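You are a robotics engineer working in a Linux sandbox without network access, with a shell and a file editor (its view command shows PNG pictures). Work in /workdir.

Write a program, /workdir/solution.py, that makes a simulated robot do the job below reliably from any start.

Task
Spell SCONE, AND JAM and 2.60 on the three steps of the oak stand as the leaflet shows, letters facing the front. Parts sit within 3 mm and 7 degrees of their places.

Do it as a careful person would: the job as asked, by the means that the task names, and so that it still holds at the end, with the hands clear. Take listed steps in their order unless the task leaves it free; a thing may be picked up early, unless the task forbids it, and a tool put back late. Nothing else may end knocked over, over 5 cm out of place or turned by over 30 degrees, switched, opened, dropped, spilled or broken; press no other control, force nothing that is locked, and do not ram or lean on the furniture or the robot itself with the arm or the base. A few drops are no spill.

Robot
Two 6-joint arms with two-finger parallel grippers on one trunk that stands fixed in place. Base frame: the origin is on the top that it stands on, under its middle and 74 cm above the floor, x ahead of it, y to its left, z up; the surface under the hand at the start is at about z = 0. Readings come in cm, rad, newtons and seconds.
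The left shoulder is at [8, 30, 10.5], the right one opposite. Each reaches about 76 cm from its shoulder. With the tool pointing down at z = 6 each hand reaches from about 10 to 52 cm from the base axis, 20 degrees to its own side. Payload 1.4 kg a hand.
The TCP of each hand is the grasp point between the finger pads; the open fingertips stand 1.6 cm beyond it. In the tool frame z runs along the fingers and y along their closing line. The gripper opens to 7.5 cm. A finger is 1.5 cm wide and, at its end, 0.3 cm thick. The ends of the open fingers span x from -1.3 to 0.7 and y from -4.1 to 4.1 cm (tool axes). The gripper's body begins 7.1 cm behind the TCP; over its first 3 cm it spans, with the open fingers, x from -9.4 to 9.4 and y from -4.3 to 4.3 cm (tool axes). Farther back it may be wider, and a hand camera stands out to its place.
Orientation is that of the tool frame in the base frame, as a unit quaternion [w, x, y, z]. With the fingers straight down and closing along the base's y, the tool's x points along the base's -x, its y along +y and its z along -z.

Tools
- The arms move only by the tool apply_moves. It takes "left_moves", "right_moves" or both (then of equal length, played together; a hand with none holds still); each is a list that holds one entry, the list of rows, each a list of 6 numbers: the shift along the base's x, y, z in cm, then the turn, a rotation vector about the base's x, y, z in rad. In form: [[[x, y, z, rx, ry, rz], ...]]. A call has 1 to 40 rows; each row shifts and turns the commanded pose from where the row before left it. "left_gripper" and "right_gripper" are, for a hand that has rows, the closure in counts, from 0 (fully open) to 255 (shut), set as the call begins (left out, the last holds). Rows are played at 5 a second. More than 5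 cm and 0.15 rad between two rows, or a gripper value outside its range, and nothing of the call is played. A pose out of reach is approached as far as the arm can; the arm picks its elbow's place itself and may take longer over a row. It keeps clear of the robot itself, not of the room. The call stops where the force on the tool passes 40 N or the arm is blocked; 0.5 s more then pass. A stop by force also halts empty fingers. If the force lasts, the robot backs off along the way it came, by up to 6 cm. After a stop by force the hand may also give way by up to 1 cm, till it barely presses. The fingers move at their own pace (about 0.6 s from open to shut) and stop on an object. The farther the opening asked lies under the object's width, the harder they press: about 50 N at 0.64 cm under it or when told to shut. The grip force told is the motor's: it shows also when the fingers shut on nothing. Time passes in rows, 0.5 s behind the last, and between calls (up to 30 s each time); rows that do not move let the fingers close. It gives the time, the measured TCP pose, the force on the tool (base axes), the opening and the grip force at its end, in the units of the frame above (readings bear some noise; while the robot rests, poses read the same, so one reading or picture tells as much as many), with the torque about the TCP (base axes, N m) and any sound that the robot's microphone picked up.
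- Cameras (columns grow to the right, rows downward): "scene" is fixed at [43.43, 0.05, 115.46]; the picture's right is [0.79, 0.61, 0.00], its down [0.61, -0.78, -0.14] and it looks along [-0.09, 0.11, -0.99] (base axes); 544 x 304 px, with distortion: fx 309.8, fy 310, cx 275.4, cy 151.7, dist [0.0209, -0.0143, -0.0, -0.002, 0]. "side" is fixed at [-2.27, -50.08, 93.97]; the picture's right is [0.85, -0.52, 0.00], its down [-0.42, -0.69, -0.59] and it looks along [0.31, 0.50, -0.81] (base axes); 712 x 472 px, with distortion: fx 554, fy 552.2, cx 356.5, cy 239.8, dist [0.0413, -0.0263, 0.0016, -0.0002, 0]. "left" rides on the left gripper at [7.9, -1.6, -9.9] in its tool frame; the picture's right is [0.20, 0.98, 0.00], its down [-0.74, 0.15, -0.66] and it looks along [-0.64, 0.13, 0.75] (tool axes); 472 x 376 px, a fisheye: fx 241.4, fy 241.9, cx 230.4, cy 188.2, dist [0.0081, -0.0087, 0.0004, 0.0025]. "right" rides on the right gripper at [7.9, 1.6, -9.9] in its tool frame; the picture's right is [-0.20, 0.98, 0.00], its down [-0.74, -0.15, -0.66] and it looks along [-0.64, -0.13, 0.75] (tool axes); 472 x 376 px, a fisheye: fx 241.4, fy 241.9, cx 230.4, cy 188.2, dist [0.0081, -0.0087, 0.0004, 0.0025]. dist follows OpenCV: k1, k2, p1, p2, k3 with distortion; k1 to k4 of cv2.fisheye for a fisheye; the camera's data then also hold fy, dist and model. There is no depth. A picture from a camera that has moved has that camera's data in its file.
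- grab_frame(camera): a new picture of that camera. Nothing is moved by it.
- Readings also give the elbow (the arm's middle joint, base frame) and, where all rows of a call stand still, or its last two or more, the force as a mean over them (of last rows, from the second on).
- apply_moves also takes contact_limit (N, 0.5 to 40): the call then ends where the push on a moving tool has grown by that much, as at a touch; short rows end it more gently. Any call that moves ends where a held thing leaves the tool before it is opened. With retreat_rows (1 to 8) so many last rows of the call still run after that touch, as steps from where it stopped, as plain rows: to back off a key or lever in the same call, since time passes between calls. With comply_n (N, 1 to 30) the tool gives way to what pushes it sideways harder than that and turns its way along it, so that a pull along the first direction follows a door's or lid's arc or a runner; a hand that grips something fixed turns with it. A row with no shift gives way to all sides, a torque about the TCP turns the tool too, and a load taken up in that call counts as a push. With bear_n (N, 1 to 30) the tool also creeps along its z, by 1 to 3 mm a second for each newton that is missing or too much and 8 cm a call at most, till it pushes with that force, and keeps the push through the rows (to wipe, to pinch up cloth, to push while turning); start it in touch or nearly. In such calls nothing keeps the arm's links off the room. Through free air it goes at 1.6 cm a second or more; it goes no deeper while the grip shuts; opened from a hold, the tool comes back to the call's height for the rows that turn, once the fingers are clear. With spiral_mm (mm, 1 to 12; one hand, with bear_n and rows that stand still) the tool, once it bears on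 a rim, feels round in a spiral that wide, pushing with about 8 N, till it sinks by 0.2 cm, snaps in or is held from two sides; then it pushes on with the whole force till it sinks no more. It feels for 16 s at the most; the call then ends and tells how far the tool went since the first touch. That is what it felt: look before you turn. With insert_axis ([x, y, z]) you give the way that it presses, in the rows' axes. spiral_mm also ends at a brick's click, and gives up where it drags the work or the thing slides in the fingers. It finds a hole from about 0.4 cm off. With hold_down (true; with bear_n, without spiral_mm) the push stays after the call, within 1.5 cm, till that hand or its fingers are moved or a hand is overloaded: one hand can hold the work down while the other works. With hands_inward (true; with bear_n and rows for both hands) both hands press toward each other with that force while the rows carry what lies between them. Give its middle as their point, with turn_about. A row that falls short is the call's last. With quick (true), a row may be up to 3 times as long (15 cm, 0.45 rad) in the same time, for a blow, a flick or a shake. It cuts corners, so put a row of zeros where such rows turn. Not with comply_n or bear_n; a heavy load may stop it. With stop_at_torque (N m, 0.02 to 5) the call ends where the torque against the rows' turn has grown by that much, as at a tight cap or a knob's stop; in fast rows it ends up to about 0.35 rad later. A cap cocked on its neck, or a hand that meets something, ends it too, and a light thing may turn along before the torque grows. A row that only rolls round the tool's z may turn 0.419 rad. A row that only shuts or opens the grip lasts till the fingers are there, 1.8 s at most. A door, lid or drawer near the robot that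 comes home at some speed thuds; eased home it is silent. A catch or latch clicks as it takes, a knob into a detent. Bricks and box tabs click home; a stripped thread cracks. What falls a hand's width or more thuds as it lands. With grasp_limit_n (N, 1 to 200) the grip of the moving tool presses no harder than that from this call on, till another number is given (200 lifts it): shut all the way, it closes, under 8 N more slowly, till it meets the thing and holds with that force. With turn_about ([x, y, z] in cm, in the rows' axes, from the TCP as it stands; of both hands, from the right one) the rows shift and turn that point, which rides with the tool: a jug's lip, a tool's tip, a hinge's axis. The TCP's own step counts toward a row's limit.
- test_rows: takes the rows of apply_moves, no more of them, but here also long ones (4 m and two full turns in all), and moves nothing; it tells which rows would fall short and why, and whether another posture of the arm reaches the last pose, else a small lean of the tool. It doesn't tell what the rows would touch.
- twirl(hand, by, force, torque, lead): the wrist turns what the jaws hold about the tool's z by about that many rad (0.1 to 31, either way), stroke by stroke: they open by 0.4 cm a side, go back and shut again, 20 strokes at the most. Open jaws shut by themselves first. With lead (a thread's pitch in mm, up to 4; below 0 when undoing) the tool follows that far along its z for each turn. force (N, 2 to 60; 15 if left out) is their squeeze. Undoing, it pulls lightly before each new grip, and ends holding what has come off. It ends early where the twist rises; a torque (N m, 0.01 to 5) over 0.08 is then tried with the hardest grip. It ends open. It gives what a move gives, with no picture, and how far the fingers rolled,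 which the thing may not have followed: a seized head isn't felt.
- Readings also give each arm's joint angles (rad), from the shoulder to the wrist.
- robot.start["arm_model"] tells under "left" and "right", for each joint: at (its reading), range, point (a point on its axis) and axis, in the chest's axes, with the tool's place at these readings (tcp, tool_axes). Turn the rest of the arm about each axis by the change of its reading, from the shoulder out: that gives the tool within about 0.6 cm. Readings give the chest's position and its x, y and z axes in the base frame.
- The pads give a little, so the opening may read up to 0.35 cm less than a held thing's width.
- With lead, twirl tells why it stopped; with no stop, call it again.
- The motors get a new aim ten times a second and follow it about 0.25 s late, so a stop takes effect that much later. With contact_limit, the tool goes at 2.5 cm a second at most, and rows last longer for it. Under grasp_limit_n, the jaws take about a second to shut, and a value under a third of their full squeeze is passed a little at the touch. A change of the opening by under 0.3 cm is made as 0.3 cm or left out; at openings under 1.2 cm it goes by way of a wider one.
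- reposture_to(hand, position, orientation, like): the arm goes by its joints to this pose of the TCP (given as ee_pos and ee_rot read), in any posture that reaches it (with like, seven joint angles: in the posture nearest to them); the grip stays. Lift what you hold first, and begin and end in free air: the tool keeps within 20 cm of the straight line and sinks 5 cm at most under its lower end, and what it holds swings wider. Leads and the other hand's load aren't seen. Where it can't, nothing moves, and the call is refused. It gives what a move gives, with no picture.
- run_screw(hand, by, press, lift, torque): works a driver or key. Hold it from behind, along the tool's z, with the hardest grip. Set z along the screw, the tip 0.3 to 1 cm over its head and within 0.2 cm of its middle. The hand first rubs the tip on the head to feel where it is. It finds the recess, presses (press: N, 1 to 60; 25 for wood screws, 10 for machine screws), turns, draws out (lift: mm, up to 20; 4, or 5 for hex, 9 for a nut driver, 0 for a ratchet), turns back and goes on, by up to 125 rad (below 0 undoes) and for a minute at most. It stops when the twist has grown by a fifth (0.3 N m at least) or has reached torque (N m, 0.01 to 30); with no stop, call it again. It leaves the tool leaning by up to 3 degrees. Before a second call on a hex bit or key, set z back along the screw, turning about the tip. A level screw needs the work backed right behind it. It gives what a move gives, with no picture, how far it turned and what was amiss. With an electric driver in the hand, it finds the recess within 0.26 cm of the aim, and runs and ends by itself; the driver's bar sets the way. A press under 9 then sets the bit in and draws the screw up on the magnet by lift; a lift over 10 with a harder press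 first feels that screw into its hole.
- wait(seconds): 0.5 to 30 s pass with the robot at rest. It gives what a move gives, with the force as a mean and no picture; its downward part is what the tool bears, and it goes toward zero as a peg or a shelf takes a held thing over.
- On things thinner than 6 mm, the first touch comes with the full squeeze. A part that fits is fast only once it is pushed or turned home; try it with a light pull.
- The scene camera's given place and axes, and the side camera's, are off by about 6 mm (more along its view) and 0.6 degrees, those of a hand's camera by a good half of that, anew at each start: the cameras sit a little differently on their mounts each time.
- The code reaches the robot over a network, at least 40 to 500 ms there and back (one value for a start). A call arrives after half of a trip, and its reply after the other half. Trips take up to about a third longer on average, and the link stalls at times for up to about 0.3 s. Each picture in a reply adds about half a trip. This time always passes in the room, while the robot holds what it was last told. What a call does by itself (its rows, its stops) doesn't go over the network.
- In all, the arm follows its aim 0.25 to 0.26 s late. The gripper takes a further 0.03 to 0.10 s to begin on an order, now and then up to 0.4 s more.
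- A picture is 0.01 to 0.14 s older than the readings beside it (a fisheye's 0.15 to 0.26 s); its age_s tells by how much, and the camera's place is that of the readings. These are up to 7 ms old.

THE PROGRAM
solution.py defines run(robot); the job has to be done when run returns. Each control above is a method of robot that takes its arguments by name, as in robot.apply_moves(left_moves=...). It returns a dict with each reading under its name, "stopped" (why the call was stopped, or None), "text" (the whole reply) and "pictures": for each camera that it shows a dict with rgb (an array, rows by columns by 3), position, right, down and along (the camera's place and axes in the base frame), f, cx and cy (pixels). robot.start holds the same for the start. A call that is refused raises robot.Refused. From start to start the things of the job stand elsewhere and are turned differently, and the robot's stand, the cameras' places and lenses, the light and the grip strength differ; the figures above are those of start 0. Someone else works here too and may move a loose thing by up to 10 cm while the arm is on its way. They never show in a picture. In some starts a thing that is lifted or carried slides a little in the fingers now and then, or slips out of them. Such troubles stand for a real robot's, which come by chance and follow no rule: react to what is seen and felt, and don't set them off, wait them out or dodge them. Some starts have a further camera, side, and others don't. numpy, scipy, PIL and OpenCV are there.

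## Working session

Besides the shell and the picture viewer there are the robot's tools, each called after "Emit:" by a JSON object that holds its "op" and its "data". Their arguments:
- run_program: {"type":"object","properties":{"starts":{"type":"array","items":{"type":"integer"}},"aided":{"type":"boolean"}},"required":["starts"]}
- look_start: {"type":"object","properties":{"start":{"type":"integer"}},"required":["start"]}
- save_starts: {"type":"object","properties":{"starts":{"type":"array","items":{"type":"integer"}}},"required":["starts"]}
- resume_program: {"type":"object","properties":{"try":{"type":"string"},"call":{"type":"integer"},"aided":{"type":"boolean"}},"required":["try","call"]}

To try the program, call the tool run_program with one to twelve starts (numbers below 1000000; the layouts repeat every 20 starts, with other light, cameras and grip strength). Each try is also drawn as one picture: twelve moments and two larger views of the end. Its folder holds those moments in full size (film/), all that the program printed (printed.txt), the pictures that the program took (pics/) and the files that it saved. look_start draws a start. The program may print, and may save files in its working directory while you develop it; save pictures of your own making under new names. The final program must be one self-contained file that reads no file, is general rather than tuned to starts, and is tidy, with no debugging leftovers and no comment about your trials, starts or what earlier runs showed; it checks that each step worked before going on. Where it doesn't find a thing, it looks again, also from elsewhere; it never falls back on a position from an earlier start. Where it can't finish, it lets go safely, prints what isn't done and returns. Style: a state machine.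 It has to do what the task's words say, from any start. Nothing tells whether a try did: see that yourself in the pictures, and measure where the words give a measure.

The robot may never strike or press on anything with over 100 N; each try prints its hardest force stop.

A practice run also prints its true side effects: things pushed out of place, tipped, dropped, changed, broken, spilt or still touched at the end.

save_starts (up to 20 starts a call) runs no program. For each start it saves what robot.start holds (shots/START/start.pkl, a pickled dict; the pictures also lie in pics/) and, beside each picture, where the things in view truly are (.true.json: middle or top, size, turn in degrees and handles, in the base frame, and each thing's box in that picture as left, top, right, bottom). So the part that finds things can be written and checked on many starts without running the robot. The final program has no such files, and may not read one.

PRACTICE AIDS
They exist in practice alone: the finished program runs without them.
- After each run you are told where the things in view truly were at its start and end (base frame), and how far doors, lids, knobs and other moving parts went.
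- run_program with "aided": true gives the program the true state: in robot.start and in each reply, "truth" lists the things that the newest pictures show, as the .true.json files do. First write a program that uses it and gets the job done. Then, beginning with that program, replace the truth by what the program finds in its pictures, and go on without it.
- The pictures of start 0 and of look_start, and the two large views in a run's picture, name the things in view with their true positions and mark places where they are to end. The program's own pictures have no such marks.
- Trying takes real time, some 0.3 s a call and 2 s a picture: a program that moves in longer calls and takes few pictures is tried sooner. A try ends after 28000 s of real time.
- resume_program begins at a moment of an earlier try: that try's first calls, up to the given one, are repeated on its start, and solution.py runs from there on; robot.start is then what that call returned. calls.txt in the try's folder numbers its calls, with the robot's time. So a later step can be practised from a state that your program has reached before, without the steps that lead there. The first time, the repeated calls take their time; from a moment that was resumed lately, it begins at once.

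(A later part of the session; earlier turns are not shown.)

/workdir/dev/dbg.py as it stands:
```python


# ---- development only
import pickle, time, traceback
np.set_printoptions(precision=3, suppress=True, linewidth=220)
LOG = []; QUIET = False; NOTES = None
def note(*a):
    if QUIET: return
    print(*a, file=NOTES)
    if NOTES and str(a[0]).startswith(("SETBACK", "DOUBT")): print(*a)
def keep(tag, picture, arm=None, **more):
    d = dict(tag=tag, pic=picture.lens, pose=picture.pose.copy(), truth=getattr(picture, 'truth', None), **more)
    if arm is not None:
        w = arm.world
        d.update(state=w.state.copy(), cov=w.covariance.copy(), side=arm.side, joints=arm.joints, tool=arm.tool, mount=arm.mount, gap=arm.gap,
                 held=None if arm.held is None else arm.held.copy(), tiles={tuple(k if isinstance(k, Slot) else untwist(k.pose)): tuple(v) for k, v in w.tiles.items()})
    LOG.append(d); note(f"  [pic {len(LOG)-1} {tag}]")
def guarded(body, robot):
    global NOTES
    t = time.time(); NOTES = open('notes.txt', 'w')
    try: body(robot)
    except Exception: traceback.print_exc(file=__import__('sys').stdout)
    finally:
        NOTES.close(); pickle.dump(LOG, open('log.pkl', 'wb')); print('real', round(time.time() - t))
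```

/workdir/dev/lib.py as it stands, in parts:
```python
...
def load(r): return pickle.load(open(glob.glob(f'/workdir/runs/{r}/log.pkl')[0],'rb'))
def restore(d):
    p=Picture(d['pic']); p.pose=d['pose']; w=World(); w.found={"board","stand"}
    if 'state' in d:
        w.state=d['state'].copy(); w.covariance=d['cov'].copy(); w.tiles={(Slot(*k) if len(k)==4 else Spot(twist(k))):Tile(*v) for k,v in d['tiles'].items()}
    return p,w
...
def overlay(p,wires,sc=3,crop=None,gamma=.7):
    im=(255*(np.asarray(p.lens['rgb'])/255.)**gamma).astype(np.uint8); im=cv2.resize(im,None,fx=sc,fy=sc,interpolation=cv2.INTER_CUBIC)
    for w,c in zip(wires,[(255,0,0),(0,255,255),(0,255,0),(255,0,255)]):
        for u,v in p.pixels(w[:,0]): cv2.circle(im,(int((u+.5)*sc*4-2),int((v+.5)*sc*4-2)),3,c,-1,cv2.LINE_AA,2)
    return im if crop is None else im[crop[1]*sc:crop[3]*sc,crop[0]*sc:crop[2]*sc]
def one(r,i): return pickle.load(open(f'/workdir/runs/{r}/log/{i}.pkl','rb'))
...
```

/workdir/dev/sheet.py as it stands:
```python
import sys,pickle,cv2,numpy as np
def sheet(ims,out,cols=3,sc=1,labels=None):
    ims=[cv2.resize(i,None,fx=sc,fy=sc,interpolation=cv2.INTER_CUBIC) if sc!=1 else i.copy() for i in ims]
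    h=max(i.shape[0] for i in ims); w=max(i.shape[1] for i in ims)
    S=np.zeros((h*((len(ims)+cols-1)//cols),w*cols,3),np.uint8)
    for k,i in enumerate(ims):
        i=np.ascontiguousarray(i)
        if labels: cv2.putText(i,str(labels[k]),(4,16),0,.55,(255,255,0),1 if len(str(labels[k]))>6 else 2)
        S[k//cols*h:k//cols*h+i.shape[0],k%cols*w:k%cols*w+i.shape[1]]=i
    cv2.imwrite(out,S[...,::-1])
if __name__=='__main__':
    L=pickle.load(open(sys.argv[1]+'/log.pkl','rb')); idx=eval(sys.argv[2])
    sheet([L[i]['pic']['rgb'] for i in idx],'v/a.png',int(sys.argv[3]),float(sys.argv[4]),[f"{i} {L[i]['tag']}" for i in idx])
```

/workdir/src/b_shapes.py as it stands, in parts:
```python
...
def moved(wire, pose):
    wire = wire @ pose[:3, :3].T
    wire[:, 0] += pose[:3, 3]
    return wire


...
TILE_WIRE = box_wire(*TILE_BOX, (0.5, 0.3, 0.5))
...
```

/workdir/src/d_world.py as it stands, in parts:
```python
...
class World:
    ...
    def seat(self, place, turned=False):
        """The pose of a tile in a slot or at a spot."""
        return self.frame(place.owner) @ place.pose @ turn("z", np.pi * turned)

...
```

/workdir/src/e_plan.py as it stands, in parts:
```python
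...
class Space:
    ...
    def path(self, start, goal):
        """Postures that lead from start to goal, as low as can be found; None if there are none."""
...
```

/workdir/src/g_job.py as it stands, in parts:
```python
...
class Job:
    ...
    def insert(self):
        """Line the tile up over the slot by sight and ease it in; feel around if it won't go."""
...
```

```bash
cd /workdir; export OMP_NUM_THREADS=1; cat > /tmp/v.py <<'E'
import sys; sys.path.insert(0,'dev')
from lib import *
r=sys.argv[1]; ims=[];lab=[]
for i in eval(sys.argv[2]):
    d=one(r,i); p,w=restore(d)
    sp=[moved(TILE_WIRE,w.seat(s)) for s in w.tiles if isinstance(s,Spot)]
    if d.get('held') is not None: sp.append(moved(TILE_WIRE,d['tool']@d['held']))
    ims.append(overlay(p,[np.vstack(sp)] if sp else [],2,(110,30,360,270),.9)); lab.append(str(i))
sheet(ims,'v/a.png',4,1,lab)
E
cp /tmp/v.py dev/v_pics.py; python3 dev/v_pics.py 021_start207 "range(30,42)"
```

```text
(no output)
```

View /workdir/v/a.png

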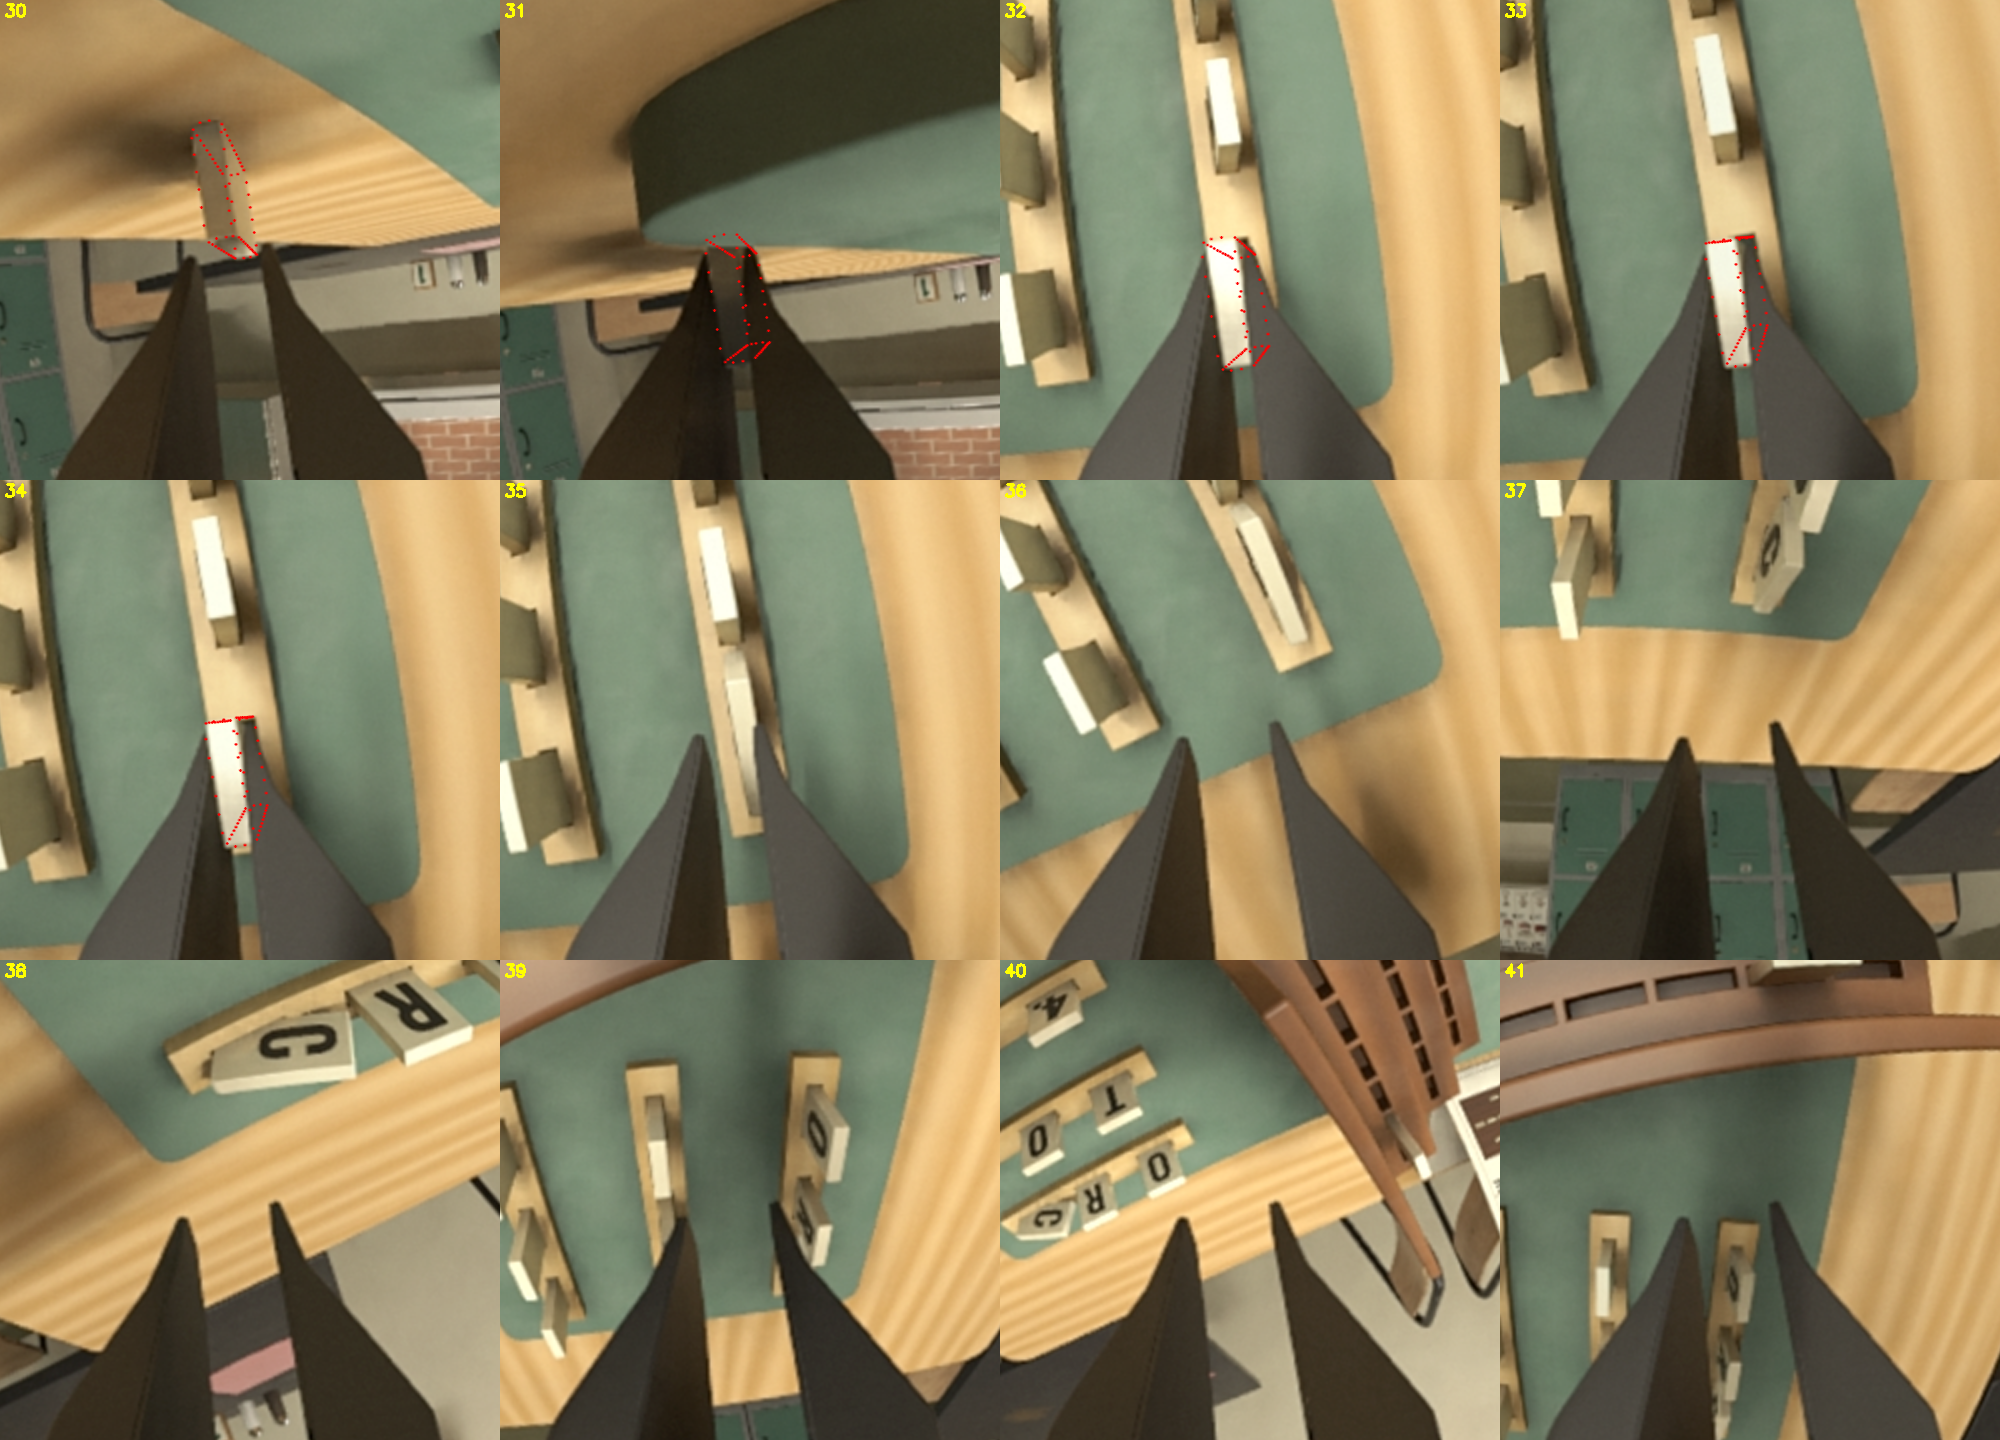

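```bash
cd /workdir; grep -nE "^(=====|setback|FOUND|DOUBT|STATE (search|locate|gather|set_down|reroute|inspect)|   examine|   SLID|   find|   options)" runs/021_start210/notes.txt | sed -e "s/array//g; s/  */ /g" | cut -c1-150 | head -100
```

```text
3:STATE locate
61:===== S cost 1.63 side -1 width 0.8 tilt 30 ('board', ([35.2, 8.5, 1. ]), ([0., 0., 1.]), False) ('stand', ([-7.6, 4.7, 8.8]), ([0., 0., 1.]), Fals
131:===== C cost 1.00 side 1 width 0.8 tilt 25 ('board', ([-22.8, 8.5, 1. ]), ([0., 0., 1.]), False) ('stand', ([-3.8, 4.7, 8.8]), ([0., 0., 1.]), Fal
180:===== O cost 1.01 side -1 width 0.8 tilt 25 ('board', ([22.8, 8.5, 1. ]), ([0., 0., 1.]), False) ('stand', ([0. , 4.7, 8.8]), ([0., 0., 1.]), Fals
229:===== N cost 0.76 side 1 width 0.8 tilt 20 ('board', ([-29. , -8.5, 1. ]), ([0., 0., 1.]), False) ('stand', ([3.8, 4.7, 8.8]), ([0., 0., 1.]), Fal
278:===== E cost 0.62 side 1 width 0.8 tilt 15 ('board', ([-29., 0., 1.]), ([0., 0., 1.]), False) ('stand', ([7.6, 4.7, 8.8]), ([0., 0., 1.]), False)
299:setback: the hand was stopped: stopped in row 18 (left hand): the held thing left the tool; the commanded pose is now the measured one
305:STATE search
326: examine [31.187 12.746 2.263]
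345: options [16.058 11.896]
346: find [16.058] None [31.133 12.773 2.646] [-0.751 -0.659 -0.037]
348:FOUND E None [-3.051 -6.685 2.646] [ 0.751 -0.659 0.037]
350:===== E cost 13.07 side -1 width 5.6 tilt 11 ('board', ([-3.434, -9.457, 2.543]), ([ 0.751, -0.659, 0.037]), False) ('board', ([47.5, -3.2, 1.6]),
351:STATE gather
376:STATE set_down
397:===== E cost 6.71 side -1 width 0.8 tilt 50 ('board', ([47.5, -3.2, 1.6]), ([1., 0., 0.]), False) ('stand', ([ 7.6, -5.7, 1.2]), ([0., 0., 1.]), F
398:STATE gather
450:DOUBT
452:STATE search
453: examine [28.004 8.27 5. ]
472: options [ -1.03 -3.979 -10.473 -0.32 -15.59 ]
473: find [-0.282] Slot(owner='stand', x=7.6, y=-5.700000000000001, z=1.2000000000000002) [28.006 8.272 5. ] [0. 0. 1.]
474: examine [31.712 12.93 1.863]
494: options [-4.544 -0.33 ]
495: find [-0.317] None [28.505 8.251 5.2 ] [1. 0. 0.]
623:setback: a tile E can't be found
626:===== A cost 0.34 side 1 width 0.8 tilt 20 ('board', ([-35.2, 8.5, 1. ]), ([0., 0., 1.]), False) ('stand', ([-11.4, -0.5, 5. ]), ([0., 0., 1.]), F
672:===== N cost 0.25 side 1 width 0.8 tilt 20 ('board', ([-22.8, -8.5, 1. ]), ([0., 0., 1.]), False) ('stand', ([-7.6, -0.5, 5. ]), ([0., 0., 1.]), F
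718:===== D cost 0.11 side 1 width 0.8 tilt 15 ('board', ([-35.2, 0. , 1. ]), ([0., 0., 1.]), False) ('stand', ([-3.8, -0.5, 5. ]), ([0., 0., 1.]), Fa
764:===== J cost 0.03 side 1 width 0.8 tilt 10 ('board', ([-22.8, 0. , 1. ]), ([0., 0., 1.]), False) ('stand', ([ 3.8, -0.5, 5. ]), ([0., 0., 1.]), Fa
810:===== A cost 0.03 side 1 width 0.8 tilt 10 ('board', ([-29. , 8.5, 1. ]), ([0., 0., 1.]), False) ('stand', ([ 7.6, -0.5, 5. ]), ([0., 0., 1.]), Fa
856:===== M cost 0.03 side 1 width 0.8 tilt 10 ('board', ([-35.2, -8.5, 1. ]), ([0., 0., 1.]), False) ('stand', ([11.4, -0.5, 5. ]), ([0., 0., 1.]), F
902:===== 2 cost 0.34 side -1 width 0.8 tilt 20 ('board', ([35.2, 0. , 1. ]), ([0., 0., 1.]), False) ('stand', ([-3.8, -5.7, 1.2]), ([0., 0., 1.]), Fa
951:===== 6 cost 0.20 side -1 width 0.8 tilt 15 ('board', ([35.2, -8.5, 1. ]), ([0., 0., 1.]), False) ('stand', ([ 0. , -5.7, 1.2]), ([0., 0., 1.]), F
998:===== 0 cost 0.11 side -1 width 0.8 tilt 15 ('board', ([29., 0., 1.]), ([0., 0., 1.]), False) ('stand', ([ 3.8, -5.7, 1.2]), ([0., 0., 1.]), False
1025:setback: the hand was stopped: stopped in row 7 (right hand): the force on the tool passed its limit at 46 N (the readings are from after the sto
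1030:STATE reroute
1039: SLID True
1043:setback: the hand was stopped: stopped in row 6 (right hand): the force on the tool passed its limit at 41 N (the readings are from after the sto
1048:STATE reroute
1057: SLID True
1061:setback: the hand was stopped: stopped in row 6 (right hand): the force on the tool passed its limit at 50 N (the readings are from after the sto
1063:STATE reroute
1069:setback: the hand has fallen short
1071:STATE reroute
1077:setback: the hand has fallen short
1082:STATE reroute
1113:===== 0 cost 0.49 side 1 width 0.8 tilt 5 ('stand', ([-7.6, -5.7, 1.2]), ([0., 0., 1.]), False) ('stand', ([ 3.8, -5.7, 1.2]), ([0., 0., 1.]), Fa
1167:DOUBT
1169:STATE search
1170: examine [31.77 8.513 5. ]
1188: options [20.14 19.261 13.957 18.233]
1189: find [20.14] None [29.836 8.241 5.348] [ 0.968 0.248 -0.027]
1205:FOUND None None [ 1.478 -7.897 5.348] [ 0.968 0.248 -0.027]
1207:===== 0 cost 12.32 side 1 width 5.6 tilt 16 ('board', ([ 1.211, -5.111, 5.424]), ([ 0.968, 0.248, -0.027]), False) ('board', ([-49.925, -4.6 , 1.
1208:STATE gather
1226:setback: the hand was stopped: stopped in row 5 (left hand): the force on the tool passed its limit at 47 N (the readings are from after the stop
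1231:===== 0 cost 15.25 side 1 width 5.6 tilt 15 ('board', ([ 1.233, -5.733, 5.46 ]), ([ 0.965, 0.263, -0.021]), False) ('board', ([-49.925, -4.6 , 1.
1232:STATE gather
1247:setback: the hand was stopped: stopped in row 6 (left hand): the force on the tool passed its limit at 44 N (the readings are from after the stop
1253:STATE search
1287: examine [32.244 9.989 4.682]
1306: options [ 3.653 -1.884 -0.163 1.542]
1307: find [3.653] None [30.407 8.986 6.28 ] [ 0.953 0.302 -0.024]
1326:FOUND None None [ 0.724 -7.342 6.28 ] [ 0.953 0.302 -0.024]
1328:===== E cost 21.84 side 1 width 5.6 tilt 42 ('board', ([ 0.555, -4.548, 6.346]), ([ 0.953, 0.302, -0.024]), False) ('board', ([-45.075, -7.4 , 0.
1329:STATE gather
1347:setback: the hand was stopped: stopped in row 3 (left hand): the force on the tool passed its limit at 50 N (the readings are from after the stop
1352:===== E cost 25.62 side 1 width 5.6 tilt 52 ('board', ([ 0.329, -4.109, 6.3 ]), ([ 0.952, 0.305, -0.023]), False) ('board', ([-45.075, -7.4 , 0.4
1353:STATE gather
1369:setback: the hand was stopped: stopped in row 9 (left hand): the force on the tool passed its limit at 48 N (the readings are from after the stop
1374:setback: no hand can get at the tile E
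1379:STATE search
1380: examine [30.828 8.571 6.256]
1399: options [ 4.602 -0.111 4.573 2.166]
1400: find [4.602] None [30.65 8.911 6.795] [-0.976 -0.218 -0.01 ]
1416:FOUND None None [ 0.794 -7.104 6.795] [ 0.976 0.218 -0.01 ]
1418:===== 0 cost 22.01 side 1 width 5.6 tilt 47 ('board', ([ 0.648, -4.308, 6.823]), ([ 0.976, 0.218, -0.01 ]), False) ('board', ([-45.075, -4.6 , 0.
1419:STATE gather
1440:setback: the fingers missed the tile
1445:STATE search
1446: examine [30.658 8.912 6.795]
1465: options [6.429 0.235 5.195 2.515]
1466: find [6.43] None [30.416 8.931 6.51 ] [ 0.952 -0.306 -0.024]
1482:FOUND None None [ 0.778 -7.346 6.51 ] [0.952 0.306 0.024]
1484:===== 0 cost 22.52 side 1 width 5.6 tilt 42 ('board', ([ 0.599, -4.553, 6.441]), ([0.952, 0.306, 0.024]), False) ('board', ([-45.075, -7.4 , 0.4 
1485:STATE gather
1503:setback: the hand was stopped: stopped in row 2 (left hand): the force on the tool passed its limit at 44 N (the readings are from after the stop
1508:setback: no hand can get at the tile 0
1513:STATE inspect
```

View /workdir/runs/021_start210/film.png

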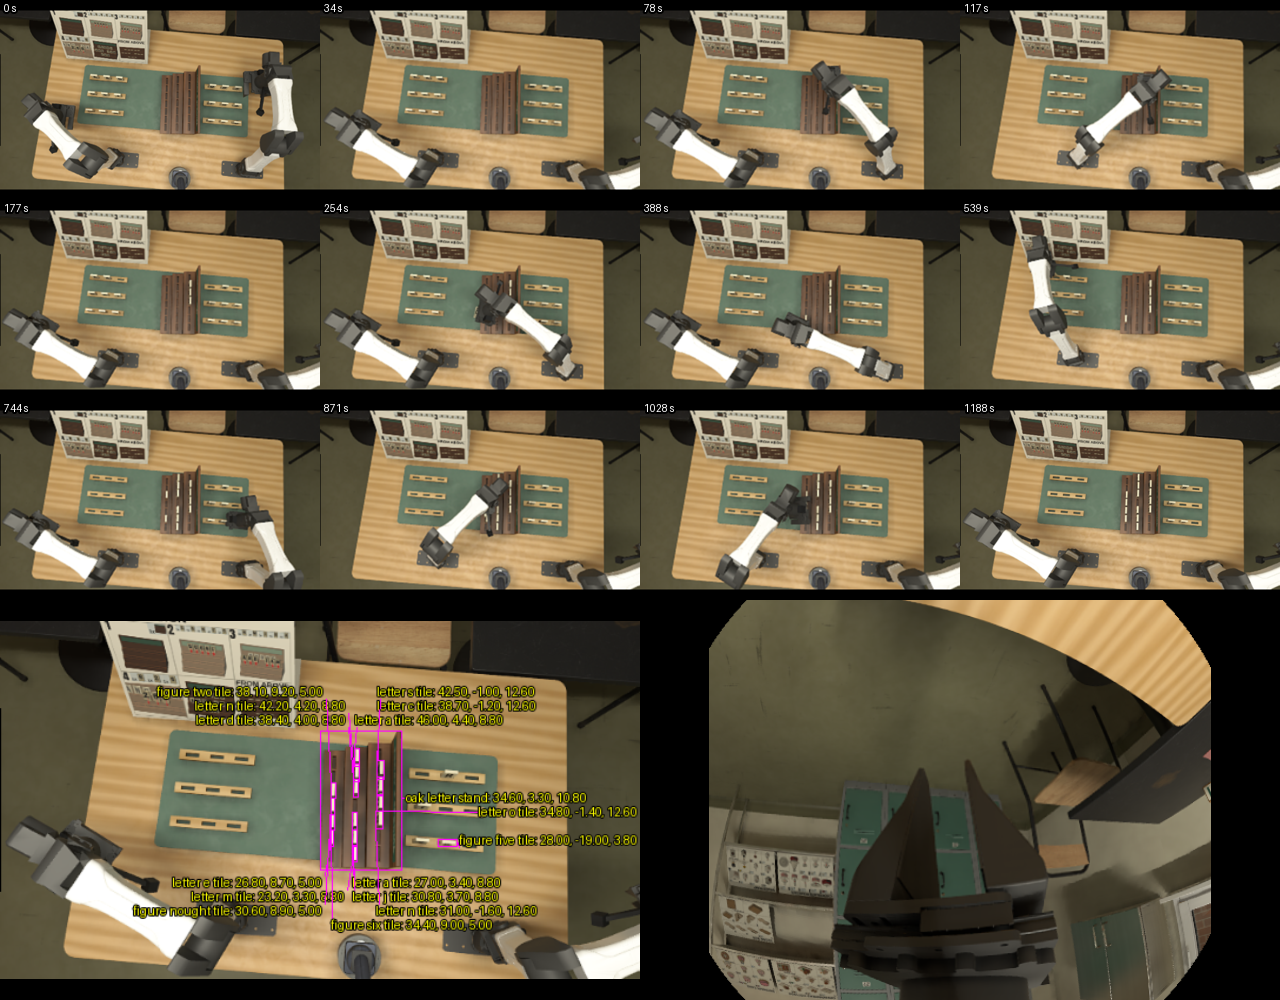

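```bash
cd /workdir; export OMP_NUM_THREADS=1; sed -n 425,474p runs/021_start210/notes.txt | grep -vE "^   (arrival|path)" | cut -c1-150; cat dev/v_like.py; cat src/d_world.py
```

```text
  > 35 rows t=341.0 gap=0.78 F=[-0.6 -1.2 -0.2]   [28.101  8.457 11.831]
   stand n=257 share=0.74 blur=6.1 [ 0.02   0.004  0.005 -0.144  0.227  0.336]
  [pic 48 stand]
   tile n=63 39 41 41 [ 0.     0.007 -0.001  0.035  0.012 -0.078] [ 0.     0.016 -0.001  0.03   0.014 -0.076]
STATE insert
  > 7 rows t=343.5 gap=0.78 F=[ 0.3 -0.1 -0.2]   [26.722  8.603  9.396]
   stand n=228 share=0.75 blur=3.6 [ 0.003  0.     0.002 -0.082  0.049  0.039]
  [pic 49 stand]
   tile n=63 37 37 37 [-0.     0.007 -0.001  0.042  0.012 -0.053] [-0.001  0.014 -0.001  0.037  0.011 -0.055]
   MISS [-0.099  0.007  0.521] (0, 0)
  > 9 rows t=346.4 gap=0.78 F=[0.1 0.6 0.4]   [26.73   8.464  8.383]
   DOWN [-0.109 -0.062 -0.492] [0.1 0.6 0.4]
STATE release
  > 5 rows t=348.1 gap=0.78 F=[ 0.8 -0.5 -0.7]   [26.729  8.501  7.957]
   SEAT [-0.109 -0.095 -0.917] [ 0.8 -0.5 -0.7]
  > 4 rows t=349.7 gap=1.38 F=[ 0.   1.3 -0.1] {'right_gripper': 207}  [26.677  8.433  7.78 ]
  > 10 rows t=352.4 gap=1.38 F=[-0.8 -0.6 -0.3]   [28.273  8.695 12.132]
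   stand n=266 share=0.74 blur=3.3 [ 0.005  0.001 -0.005  0.157 -0.117  0.078]
  [pic 50 stand]
   tile n=16 8 15 [-0.068 -0.013 -0.001  0.006 -0.013  0.004]
DOUBT
STATE choose
STATE search
   examine [28.004  8.27   5.   ]
  > 13 rows t=356.2 gap=2.29 F=[-0.2  0.8  0. ] {'right_gripper': 176}  [24.441  8.65  14.298]
   stand n=145 share=0.60 blur=5.6 [ 0.004 -0.    -0.003  0.075  0.001  0.08 ]
   board n=535 share=0.68 blur=0.5 [-0.001  0.001  0.    -0.009  0.001 -0.066]
  [pic 51 glance]
  > 38 rows t=365.3 gap=2.29 F=[ 0.3 -0.2 -0.5] {'right_gripper': 176}  [25.701  5.024 14.691]
   stand n=395 share=0.57 blur=5.7 [ 0.002  0.003 -0.003  0.157 -0.025  0.131]
   board n=456 share=0.65 blur=0.4 [ 0.    -0.     0.002 -0.074  0.036  0.022]
  [pic 52 glance]
  > 10 rows t=368.7 gap=2.29 F=[ 0.3  1.3 -0.5] {'right_gripper': 176}  [27.325  3.658 16.258]
   stand n=442 share=0.64 blur=4.7 [ 0.002  0.002 -0.005 -0.023  0.022 -0.031]
   board n=513 share=0.63 blur=0.4 [-0.    -0.001  0.002 -0.08   0.011 -0.005]
  [pic 53 glance]
   options [ -1.03   -3.979 -10.473  -0.32  -15.59 ]
   find [-0.282] Slot(owner='stand', x=7.6, y=-5.700000000000001, z=1.2000000000000002) [28.006  8.272  5.   ] [0. 0. 1.]
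   examine [31.712 12.93   1.863]
import sys; sys.path.insert(0,'dev')
from lib import *
r=sys.argv[1]; ims=[];lab=[]
for i in eval(sys.argv[2]):
    d=one(r,i); v=view_of(d); ims+= [np.asarray(d['pic']['rgb']), np.repeat(((v.likeness+1)*127)[...,None],3,2).astype(np.uint8)]; lab+=[str(i)]*2
sheet(ims,'v/a.png',4,1,lab)


# ---------------------------------------------------------------------------------------- world

Tile = namedtuple("Tile", "glyph turned")       # turned: it faces its owner's back
Stop = namedtuple("Stop", "place turned")
GOOD_SHARE = 0.42


class World:
    """Where the tiles are, and a Kalman filter over what the pictures tell of all else.

    Its state holds each arm's lasting joint errors, a passing share of them that fades as the arm
    moves on, the board's place on the table and the stand's place on the board.
    """

    LASTING = {1: slice(0, 6), -1: slice(6, 12)}
    PASSING = {1: slice(12, 18), -1: slice(18, 24)}
    PLACE = {"board": slice(24, 27), "stand": slice(27, 30)}
    PASSING_ERROR = 0.006

    def __init__(self):
        self.state = np.zeros(30)
        self.covariance = spread(*[0.03] * 12, *[self.PASSING_ERROR] * 12, *[1.0] * 6)
        self.state[self.PLACE["board"]] = 36, 0, -np.pi / 2     # straight ahead, until it is found
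        self.last_joints = {1: np.zeros(6), -1: np.zeros(6)}
        self.tiles = {slot: Tile(None, False) for slot in RACK_SLOTS}   # by slot or spot
        self.hazards = []   # boxes in which a tile that has gone astray may be
        self.found = set()

    def put(self, name, pose, distance, angle):
        """Start a thing's place afresh, with so much doubt."""
        part = self.PLACE[name]
        pose = pose if name == "board" else inverse(self.frame("board")) @ pose
        self.found.add(name)
        self.state[part] = *pose[:2, 3], heading(pose)
        self.covariance[part] = self.covariance[:, part] = 0
        self.covariance[part, part] = spread(distance, distance, angle)

    def frame(self, name, state=None):
        state = self.state if state is None else state
        board = planar(*state[self.PLACE["board"]])
        return board if name == "board" else board @ planar(*state[self.PLACE[name]], MAT[2])

    def joint_error(self, side, state=None):
        state = self.state if state is None else state
        return state[self.LASTING[side]] + state[self.PASSING[side]]

    def seat(self, place, turned=False):
        """The pose of a tile in a slot or at a spot."""
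        return self.frame(place.owner) @ place.pose @ turn("z", np.pi * turned)

    def over(self, stop, height, lean=0.0):
        """The pose of a tile whose foot is so high over a slot's mouth, leaning about that."""
        return (self.seat(*stop) @ shift(z=SLOT_DEPTH[stop.place.owner]) @ turn("x", lean)
                @ shift(z=height))

    def clutter(self, without=None):
        """The tiles, the leaflet and the robot's own feet."""
        solids = [Boxes(ROBOT_BODY), Boxes(LEAFLET_BOX, self.frame("board") @ LEAFLET_ON_BOARD)]
        places = [place for place in self.tiles if place != without]
        solids += [Boxes(TILE_BOX, self.seat(place)) for place in places if isinstance(place, Spot)]
        for name in SOLIDS:
            tiles = [TILE_BOX + place[1:] for place in places
                     if isinstance(place, Slot) and place.owner == name]
            solids += [Boxes(tiles, self.frame(name))] if tiles else []
        return solids

    def solids(self, without=None):
        furniture = [Boxes(SOLIDS[name], self.frame(name)) for name in SOLIDS if name in self.found]
        return furniture + self.clutter(without)

    def obstacles(self, without):
        """What the arms keep clear of: the known things, and the room that unknown ones may take."""
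        unknown = [] if "stand" in self.found else [Boxes(STAND_ROOM, self.frame("board"))]
        return self.solids(without) + self.hazards + unknown

    def ground(self):
        """Points all over the table and what stands on it, where a loose tile could be."""
        grid = apply(self.frame("board"), list(itertools.product(range(-54, 55, 3), range(-33, 25, 3), [0])))
        sky = np.array([35.0, 0.0, 1000.0])
        depth = np.min([solid.depth(sky, grid - sky) for solid in self.solids()], 0).clip(max=1)
        points = sky + (grid - sky) * depth[:, None] + 0.6 * UP
        return points[distance_to(self.clutter(), points[None])[0] > 0.7]

    def wire(self, name):
        tiles = [moved(FINE_TILE_WIRE if isinstance(place, Spot) else TILE_WIRE, place.pose)
                 for place in self.tiles if place.owner == name == "board"]
        return moved(np.vstack([WIRES[name], *tiles]), self.frame(name))

    def note_motion(self, side, joints):
        """Let an arm's passing error fade by the way it has gone since its last picture."""
        keep = np.ones(30)
        keep[self.PASSING[side]] = np.exp(-0.02 - span(joints, self.last_joints[side]) / 25)
        self.state *= keep
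        self.covariance *= np.outer(keep, keep)
        self.covariance += np.diag((1 - keep ** 2) * self.PASSING_ERROR ** 2)
        self.last_joints[side] = joints

    def register(self, picture, camera, name, in_the_way):
        """Learn from a thing's edges in a hand's picture; `camera` gives its pose for a state."""
        picture.pose, expected = camera(self.state), self.frame(name)
        wire = picture.visible(self.wire(name), self.solids() + in_the_way)
        if len(wire) < 40:
            return 0.0
        middle = shift(*np.median(wire[:, 0], 0))

        def seeming_twist(state):
            return untwist(inverse(middle) @ picture.pose @ inverse(camera(state))
                           @ self.frame(name, state) @ inverse(expected) @ middle)

        _, jacobian = slopes(seeming_twist, self.state)
        doubt = jacobian @ self.covariance @ jacobian.T + spread(*[3e-4] * 3, *[3e-3] * 3)
        blur = picture.focal[0] * np.trace(doubt[3:, 3:]) ** 0.5 / np.linalg.norm(
            middle[:3, 3] - picture.eye)
        fit = picture.match(wire, middle, doubt, int(min(3 + blur ** 2 / 6, 90)),
                            np.clip(blur / 2, 5, 12))
        if fit.share < GOOD_SHARE + 0.1:
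            fit = max(fit, picture.match(wire, middle, 4 * doubt, 30, 8), key=lambda f: f.support)
        note(f"   {name} n={fit.count} share={fit.share:.2f} blur={blur:.1f}", fit.twist)  # dbg
        if fit.share >= GOOD_SHARE:
            link = self.covariance @ jacobian.T
            for _ in range(3):
                self.state += link @ np.linalg.solve(doubt, fit.twist - seeming_twist(self.state))
            noise = inverse(fit.information + 1e-3 * np.eye(6)) + spread(*[1e-3] * 3, *[0.02] * 3)
            self.covariance -= link @ np.linalg.solve(doubt + noise, link.T)
            picture.pose = camera(self.state)
        return fit.share
```

```bash
cd /workdir; export OMP_NUM_THREADS=1; python3 dev/v_like.py 021_start210 "[51,52,53,54,55,56]"
```

```text
(no output)
```

View /workdir/v/a.png

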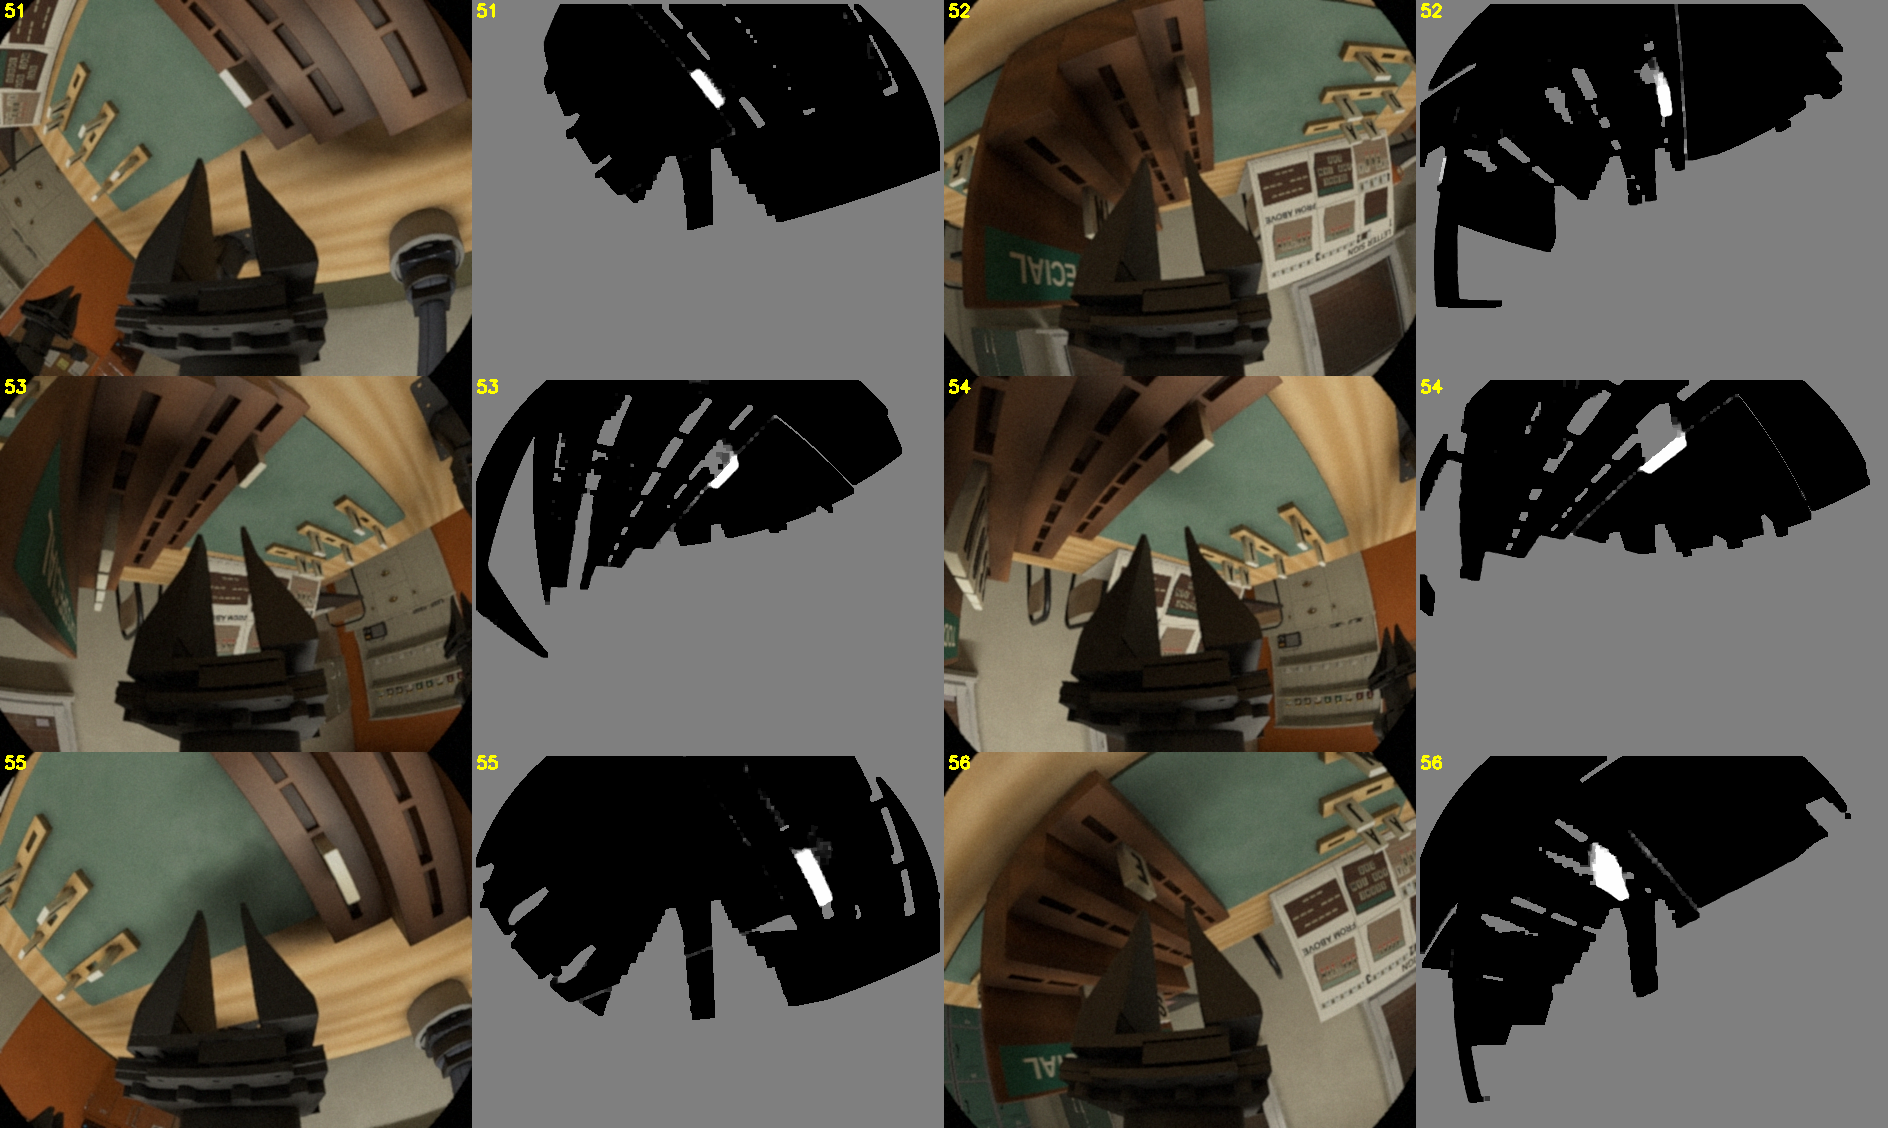

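```bash
cd /workdir; export OMP_NUM_THREADS=1; cat dev/t_ep.py dev/x_drop2.py dev/truth.py; ls -la dev/*.pkl; python3 - <<'E'
import pickle,sys
sys.path.insert(0,'dev')
from lib import *
E=pickle.load(open('dev/episodes.pkl','rb')); print(type(E),len(E)); e=E[0]; print(type(e), e.keys() if hasattr(e,'keys') else [type(x) for x in e])
E
for r in runs/01[4-9]* runs/02*; do echo $r $(grep -c "   examine" $r/notes.txt) $(ls $r | tr '\n' ' '); done
```

```text
import sys; sys.path.insert(0,'dev')
from lib import *
import lib; lib.QUIET=True
E=pickle.load(open('dev/episodes.pkl','rb'))
want=eval(sys.argv[1])
for k in want[int(sys.argv[2])::2]:
    e=E[k]; ds=[one(e['run'],i) for i in e['pics']]; _,w=restore(ds[-1]); vs=[]
    for d in ds:
        v=view_of(d); v.world=w; vs.append(v)
    place=apply(w.frame('board'),e['place']); t=time.time()
    for v in vs: v.refresh()
    A=[fit_loose_tile(vs,place,w.solids(),f) for f in (1,0)]; pose,m=A[int(A[0][1]/.96<A[1][1])]; cov=np.array([v.cover(pose[None],FINE_SKIN) for v in vs])[...,0]
    b=inverse(w.frame('board'))@pose; tr=e['true'][0] if e['true'] else None
    print(k,(b[:3,3]-tr['c']).round(2) if tr else 'none','z%.1f'%b[2,3],'tilt %.0f/%.0f'%(np.degrees(np.arccos(abs(pose[2,2]))),min(tr['tilt'],180-tr['tilt']) if tr else -1),'yz %.2f'%abs(pose[2,1]),'m %.1f %.1f'%(A[0][1],A[1][1]),'area',cov[:,0].round(),'m',cov[:,1].round(1),flush=True)


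class DropJob(Job):
    dropped = ()

    def carry(self):
        arm = self.arm
        if self.goal not in self.dropped:
            self.dropped += (self.goal,)
            if RNG.random() < 0.35:
                self.plan_docking()
                space = arm.space(); steps = space.path(arm.joints, arm.eased(space.standoff(self.hand_at(FREE), self.world.seat(*self.transfer.target))))
                rows = arm.rows_through(space.paced(steps)); k = RNG.integers(1, len(rows) - 1)
                if not arm.play(rows[:k]): arm.play(rows[k:k + 2], gap=1.6)
                note("LOST (test)", self.glyph, arm.tool[:3, 3])
                raise Setback("test drop")
        return super().carry()


def run(robot):
    global RNG
    RNG = np.random.default_rng(int(abs(robot.start["left_ee_pos"][0]) * 1000 + robot.start["pictures"]["left"]["f"] * 100))
    guarded(lambda r: DropJob(r).run(), robot)
import json,glob,numpy as np
from base import *
def layout(s):
    th={}
    for f in glob.glob(f'shots/{s}/pics/*.true.json'):
        for t in json.load(open(f))['things']: th[(t['name'],tuple(t['centre']))]=t
    st=[t for t in th.values() if 'stand' in t['name']][0]
    g=lambda n:np.array([t['centre'] for t in th.values() if t['name']==n][0])
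    c,j,m,six,two=g('letter c tile'),g('letter j tile'),g('letter m tile'),g('figure six tile'),g('figure two tile')
    d=six-m; yaw=np.arctan2(d[1],d[0]); R=rz(yaw); o=(m+six)/2+R@[0,8.5,0]; o[2]=0
    return pose(rz(np.radians(st['yaw'])),[*st['centre'][:2],1]),pose(R,o)
-rw-r--r-- 1 agent agent     81097 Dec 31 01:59 dev/episodes.pkl
-rw-r--r-- 1 agent agent      2066 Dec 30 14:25 dev/fit1.pkl
-rw-r--r-- 1 agent agent 160941012 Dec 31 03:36 dev/held.pkl
<class 'list'> 607
<class 'dict'> dict_keys(['run', 'pics', 'place', 'true'])
runs/014_start61 211 calls.txt film film.png log notes.txt pics printed.txt solution.py
runs/014_start66 396 calls.txt film film.png log notes.txt pics printed.txt solution.py
runs/015_start0 calls.txt film film.png pics printed.txt solution.py
runs/016_start1 calls.txt film film.png pics printed.txt rows.pkl solution.py
runs/016_start2 calls.txt film film.png pics printed.txt rows.pkl solution.py
runs/017_start104 calls.txt film film.png pics printed.txt solution.py
runs/017_start107 calls.txt film film.png pics printed.txt solution.py
runs/019_start107 0 calls.txt film film.png log.pkl notes.txt pics printed.txt solution.py
runs/019_start60 0 calls.txt film film.png log.pkl notes.txt pics printed.txt solution.py
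runs/019_start63 0 calls.txt film film.png log.pkl notes.txt pics printed.txt solution.py
runs/019_start64 0 calls.txt film film.png log.pkl notes.txt pics printed.txt solution.py
runs/019_start66 0 calls.txt film film.png log.pkl notes.txt pics printed.txt solution.py
runs/019_start68 0 calls.txt film film.png log.pkl notes.txt pics printed.txt solution.py
runs/020_start107 3 calls.txt film film.png log notes.txt pics printed.txt solution.py
runs/020_start32 7 calls.txt film film.png log notes.txt pics printed.txt solution.py
runs/020_start64 8 calls.txt film film.png log notes.txt pics printed.txt solution.py
runs/020_start69 4 calls.txt film film.png log notes.txt pics printed.txt solution.py
runs/021_start204 0 calls.txt film film.png log.pkl notes.txt pics printed.txt solution.py
runs/021_start207 7 calls.txt film film.png log notes.txt pics printed.txt solution.py
runs/021_start210 7 calls.txt film film.png log notes.txt pics printed.txt solution.py
runs/021_start213 4 calls.txt film film.png log notes.txt pics printed.txt solution.py
runs/021_start214 2 calls.txt film film.png log.pkl notes.txt pics printed.txt solution.py
runs/021_start215 0 calls.txt film film.png log.pkl notes.txt pics printed.txt solution.py
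runs/021_start217 0 calls.txt film film.png log.pkl notes.txt pics printed.txt solution.py
runs/021_start219 0 calls.txt film film.png log.pkl notes.txt pics printed.txt solution.pygrep: runs/015_start0/notes.txt: No such file or directory
grep: runs/016_start1/notes.txt: No such file or directory
grep: runs/016_start2/notes.txt: No such file or directory
grep: runs/017_start104/notes.txt: No such file or directory
grep: runs/017_start107/notes.txt: No such file or directory
```

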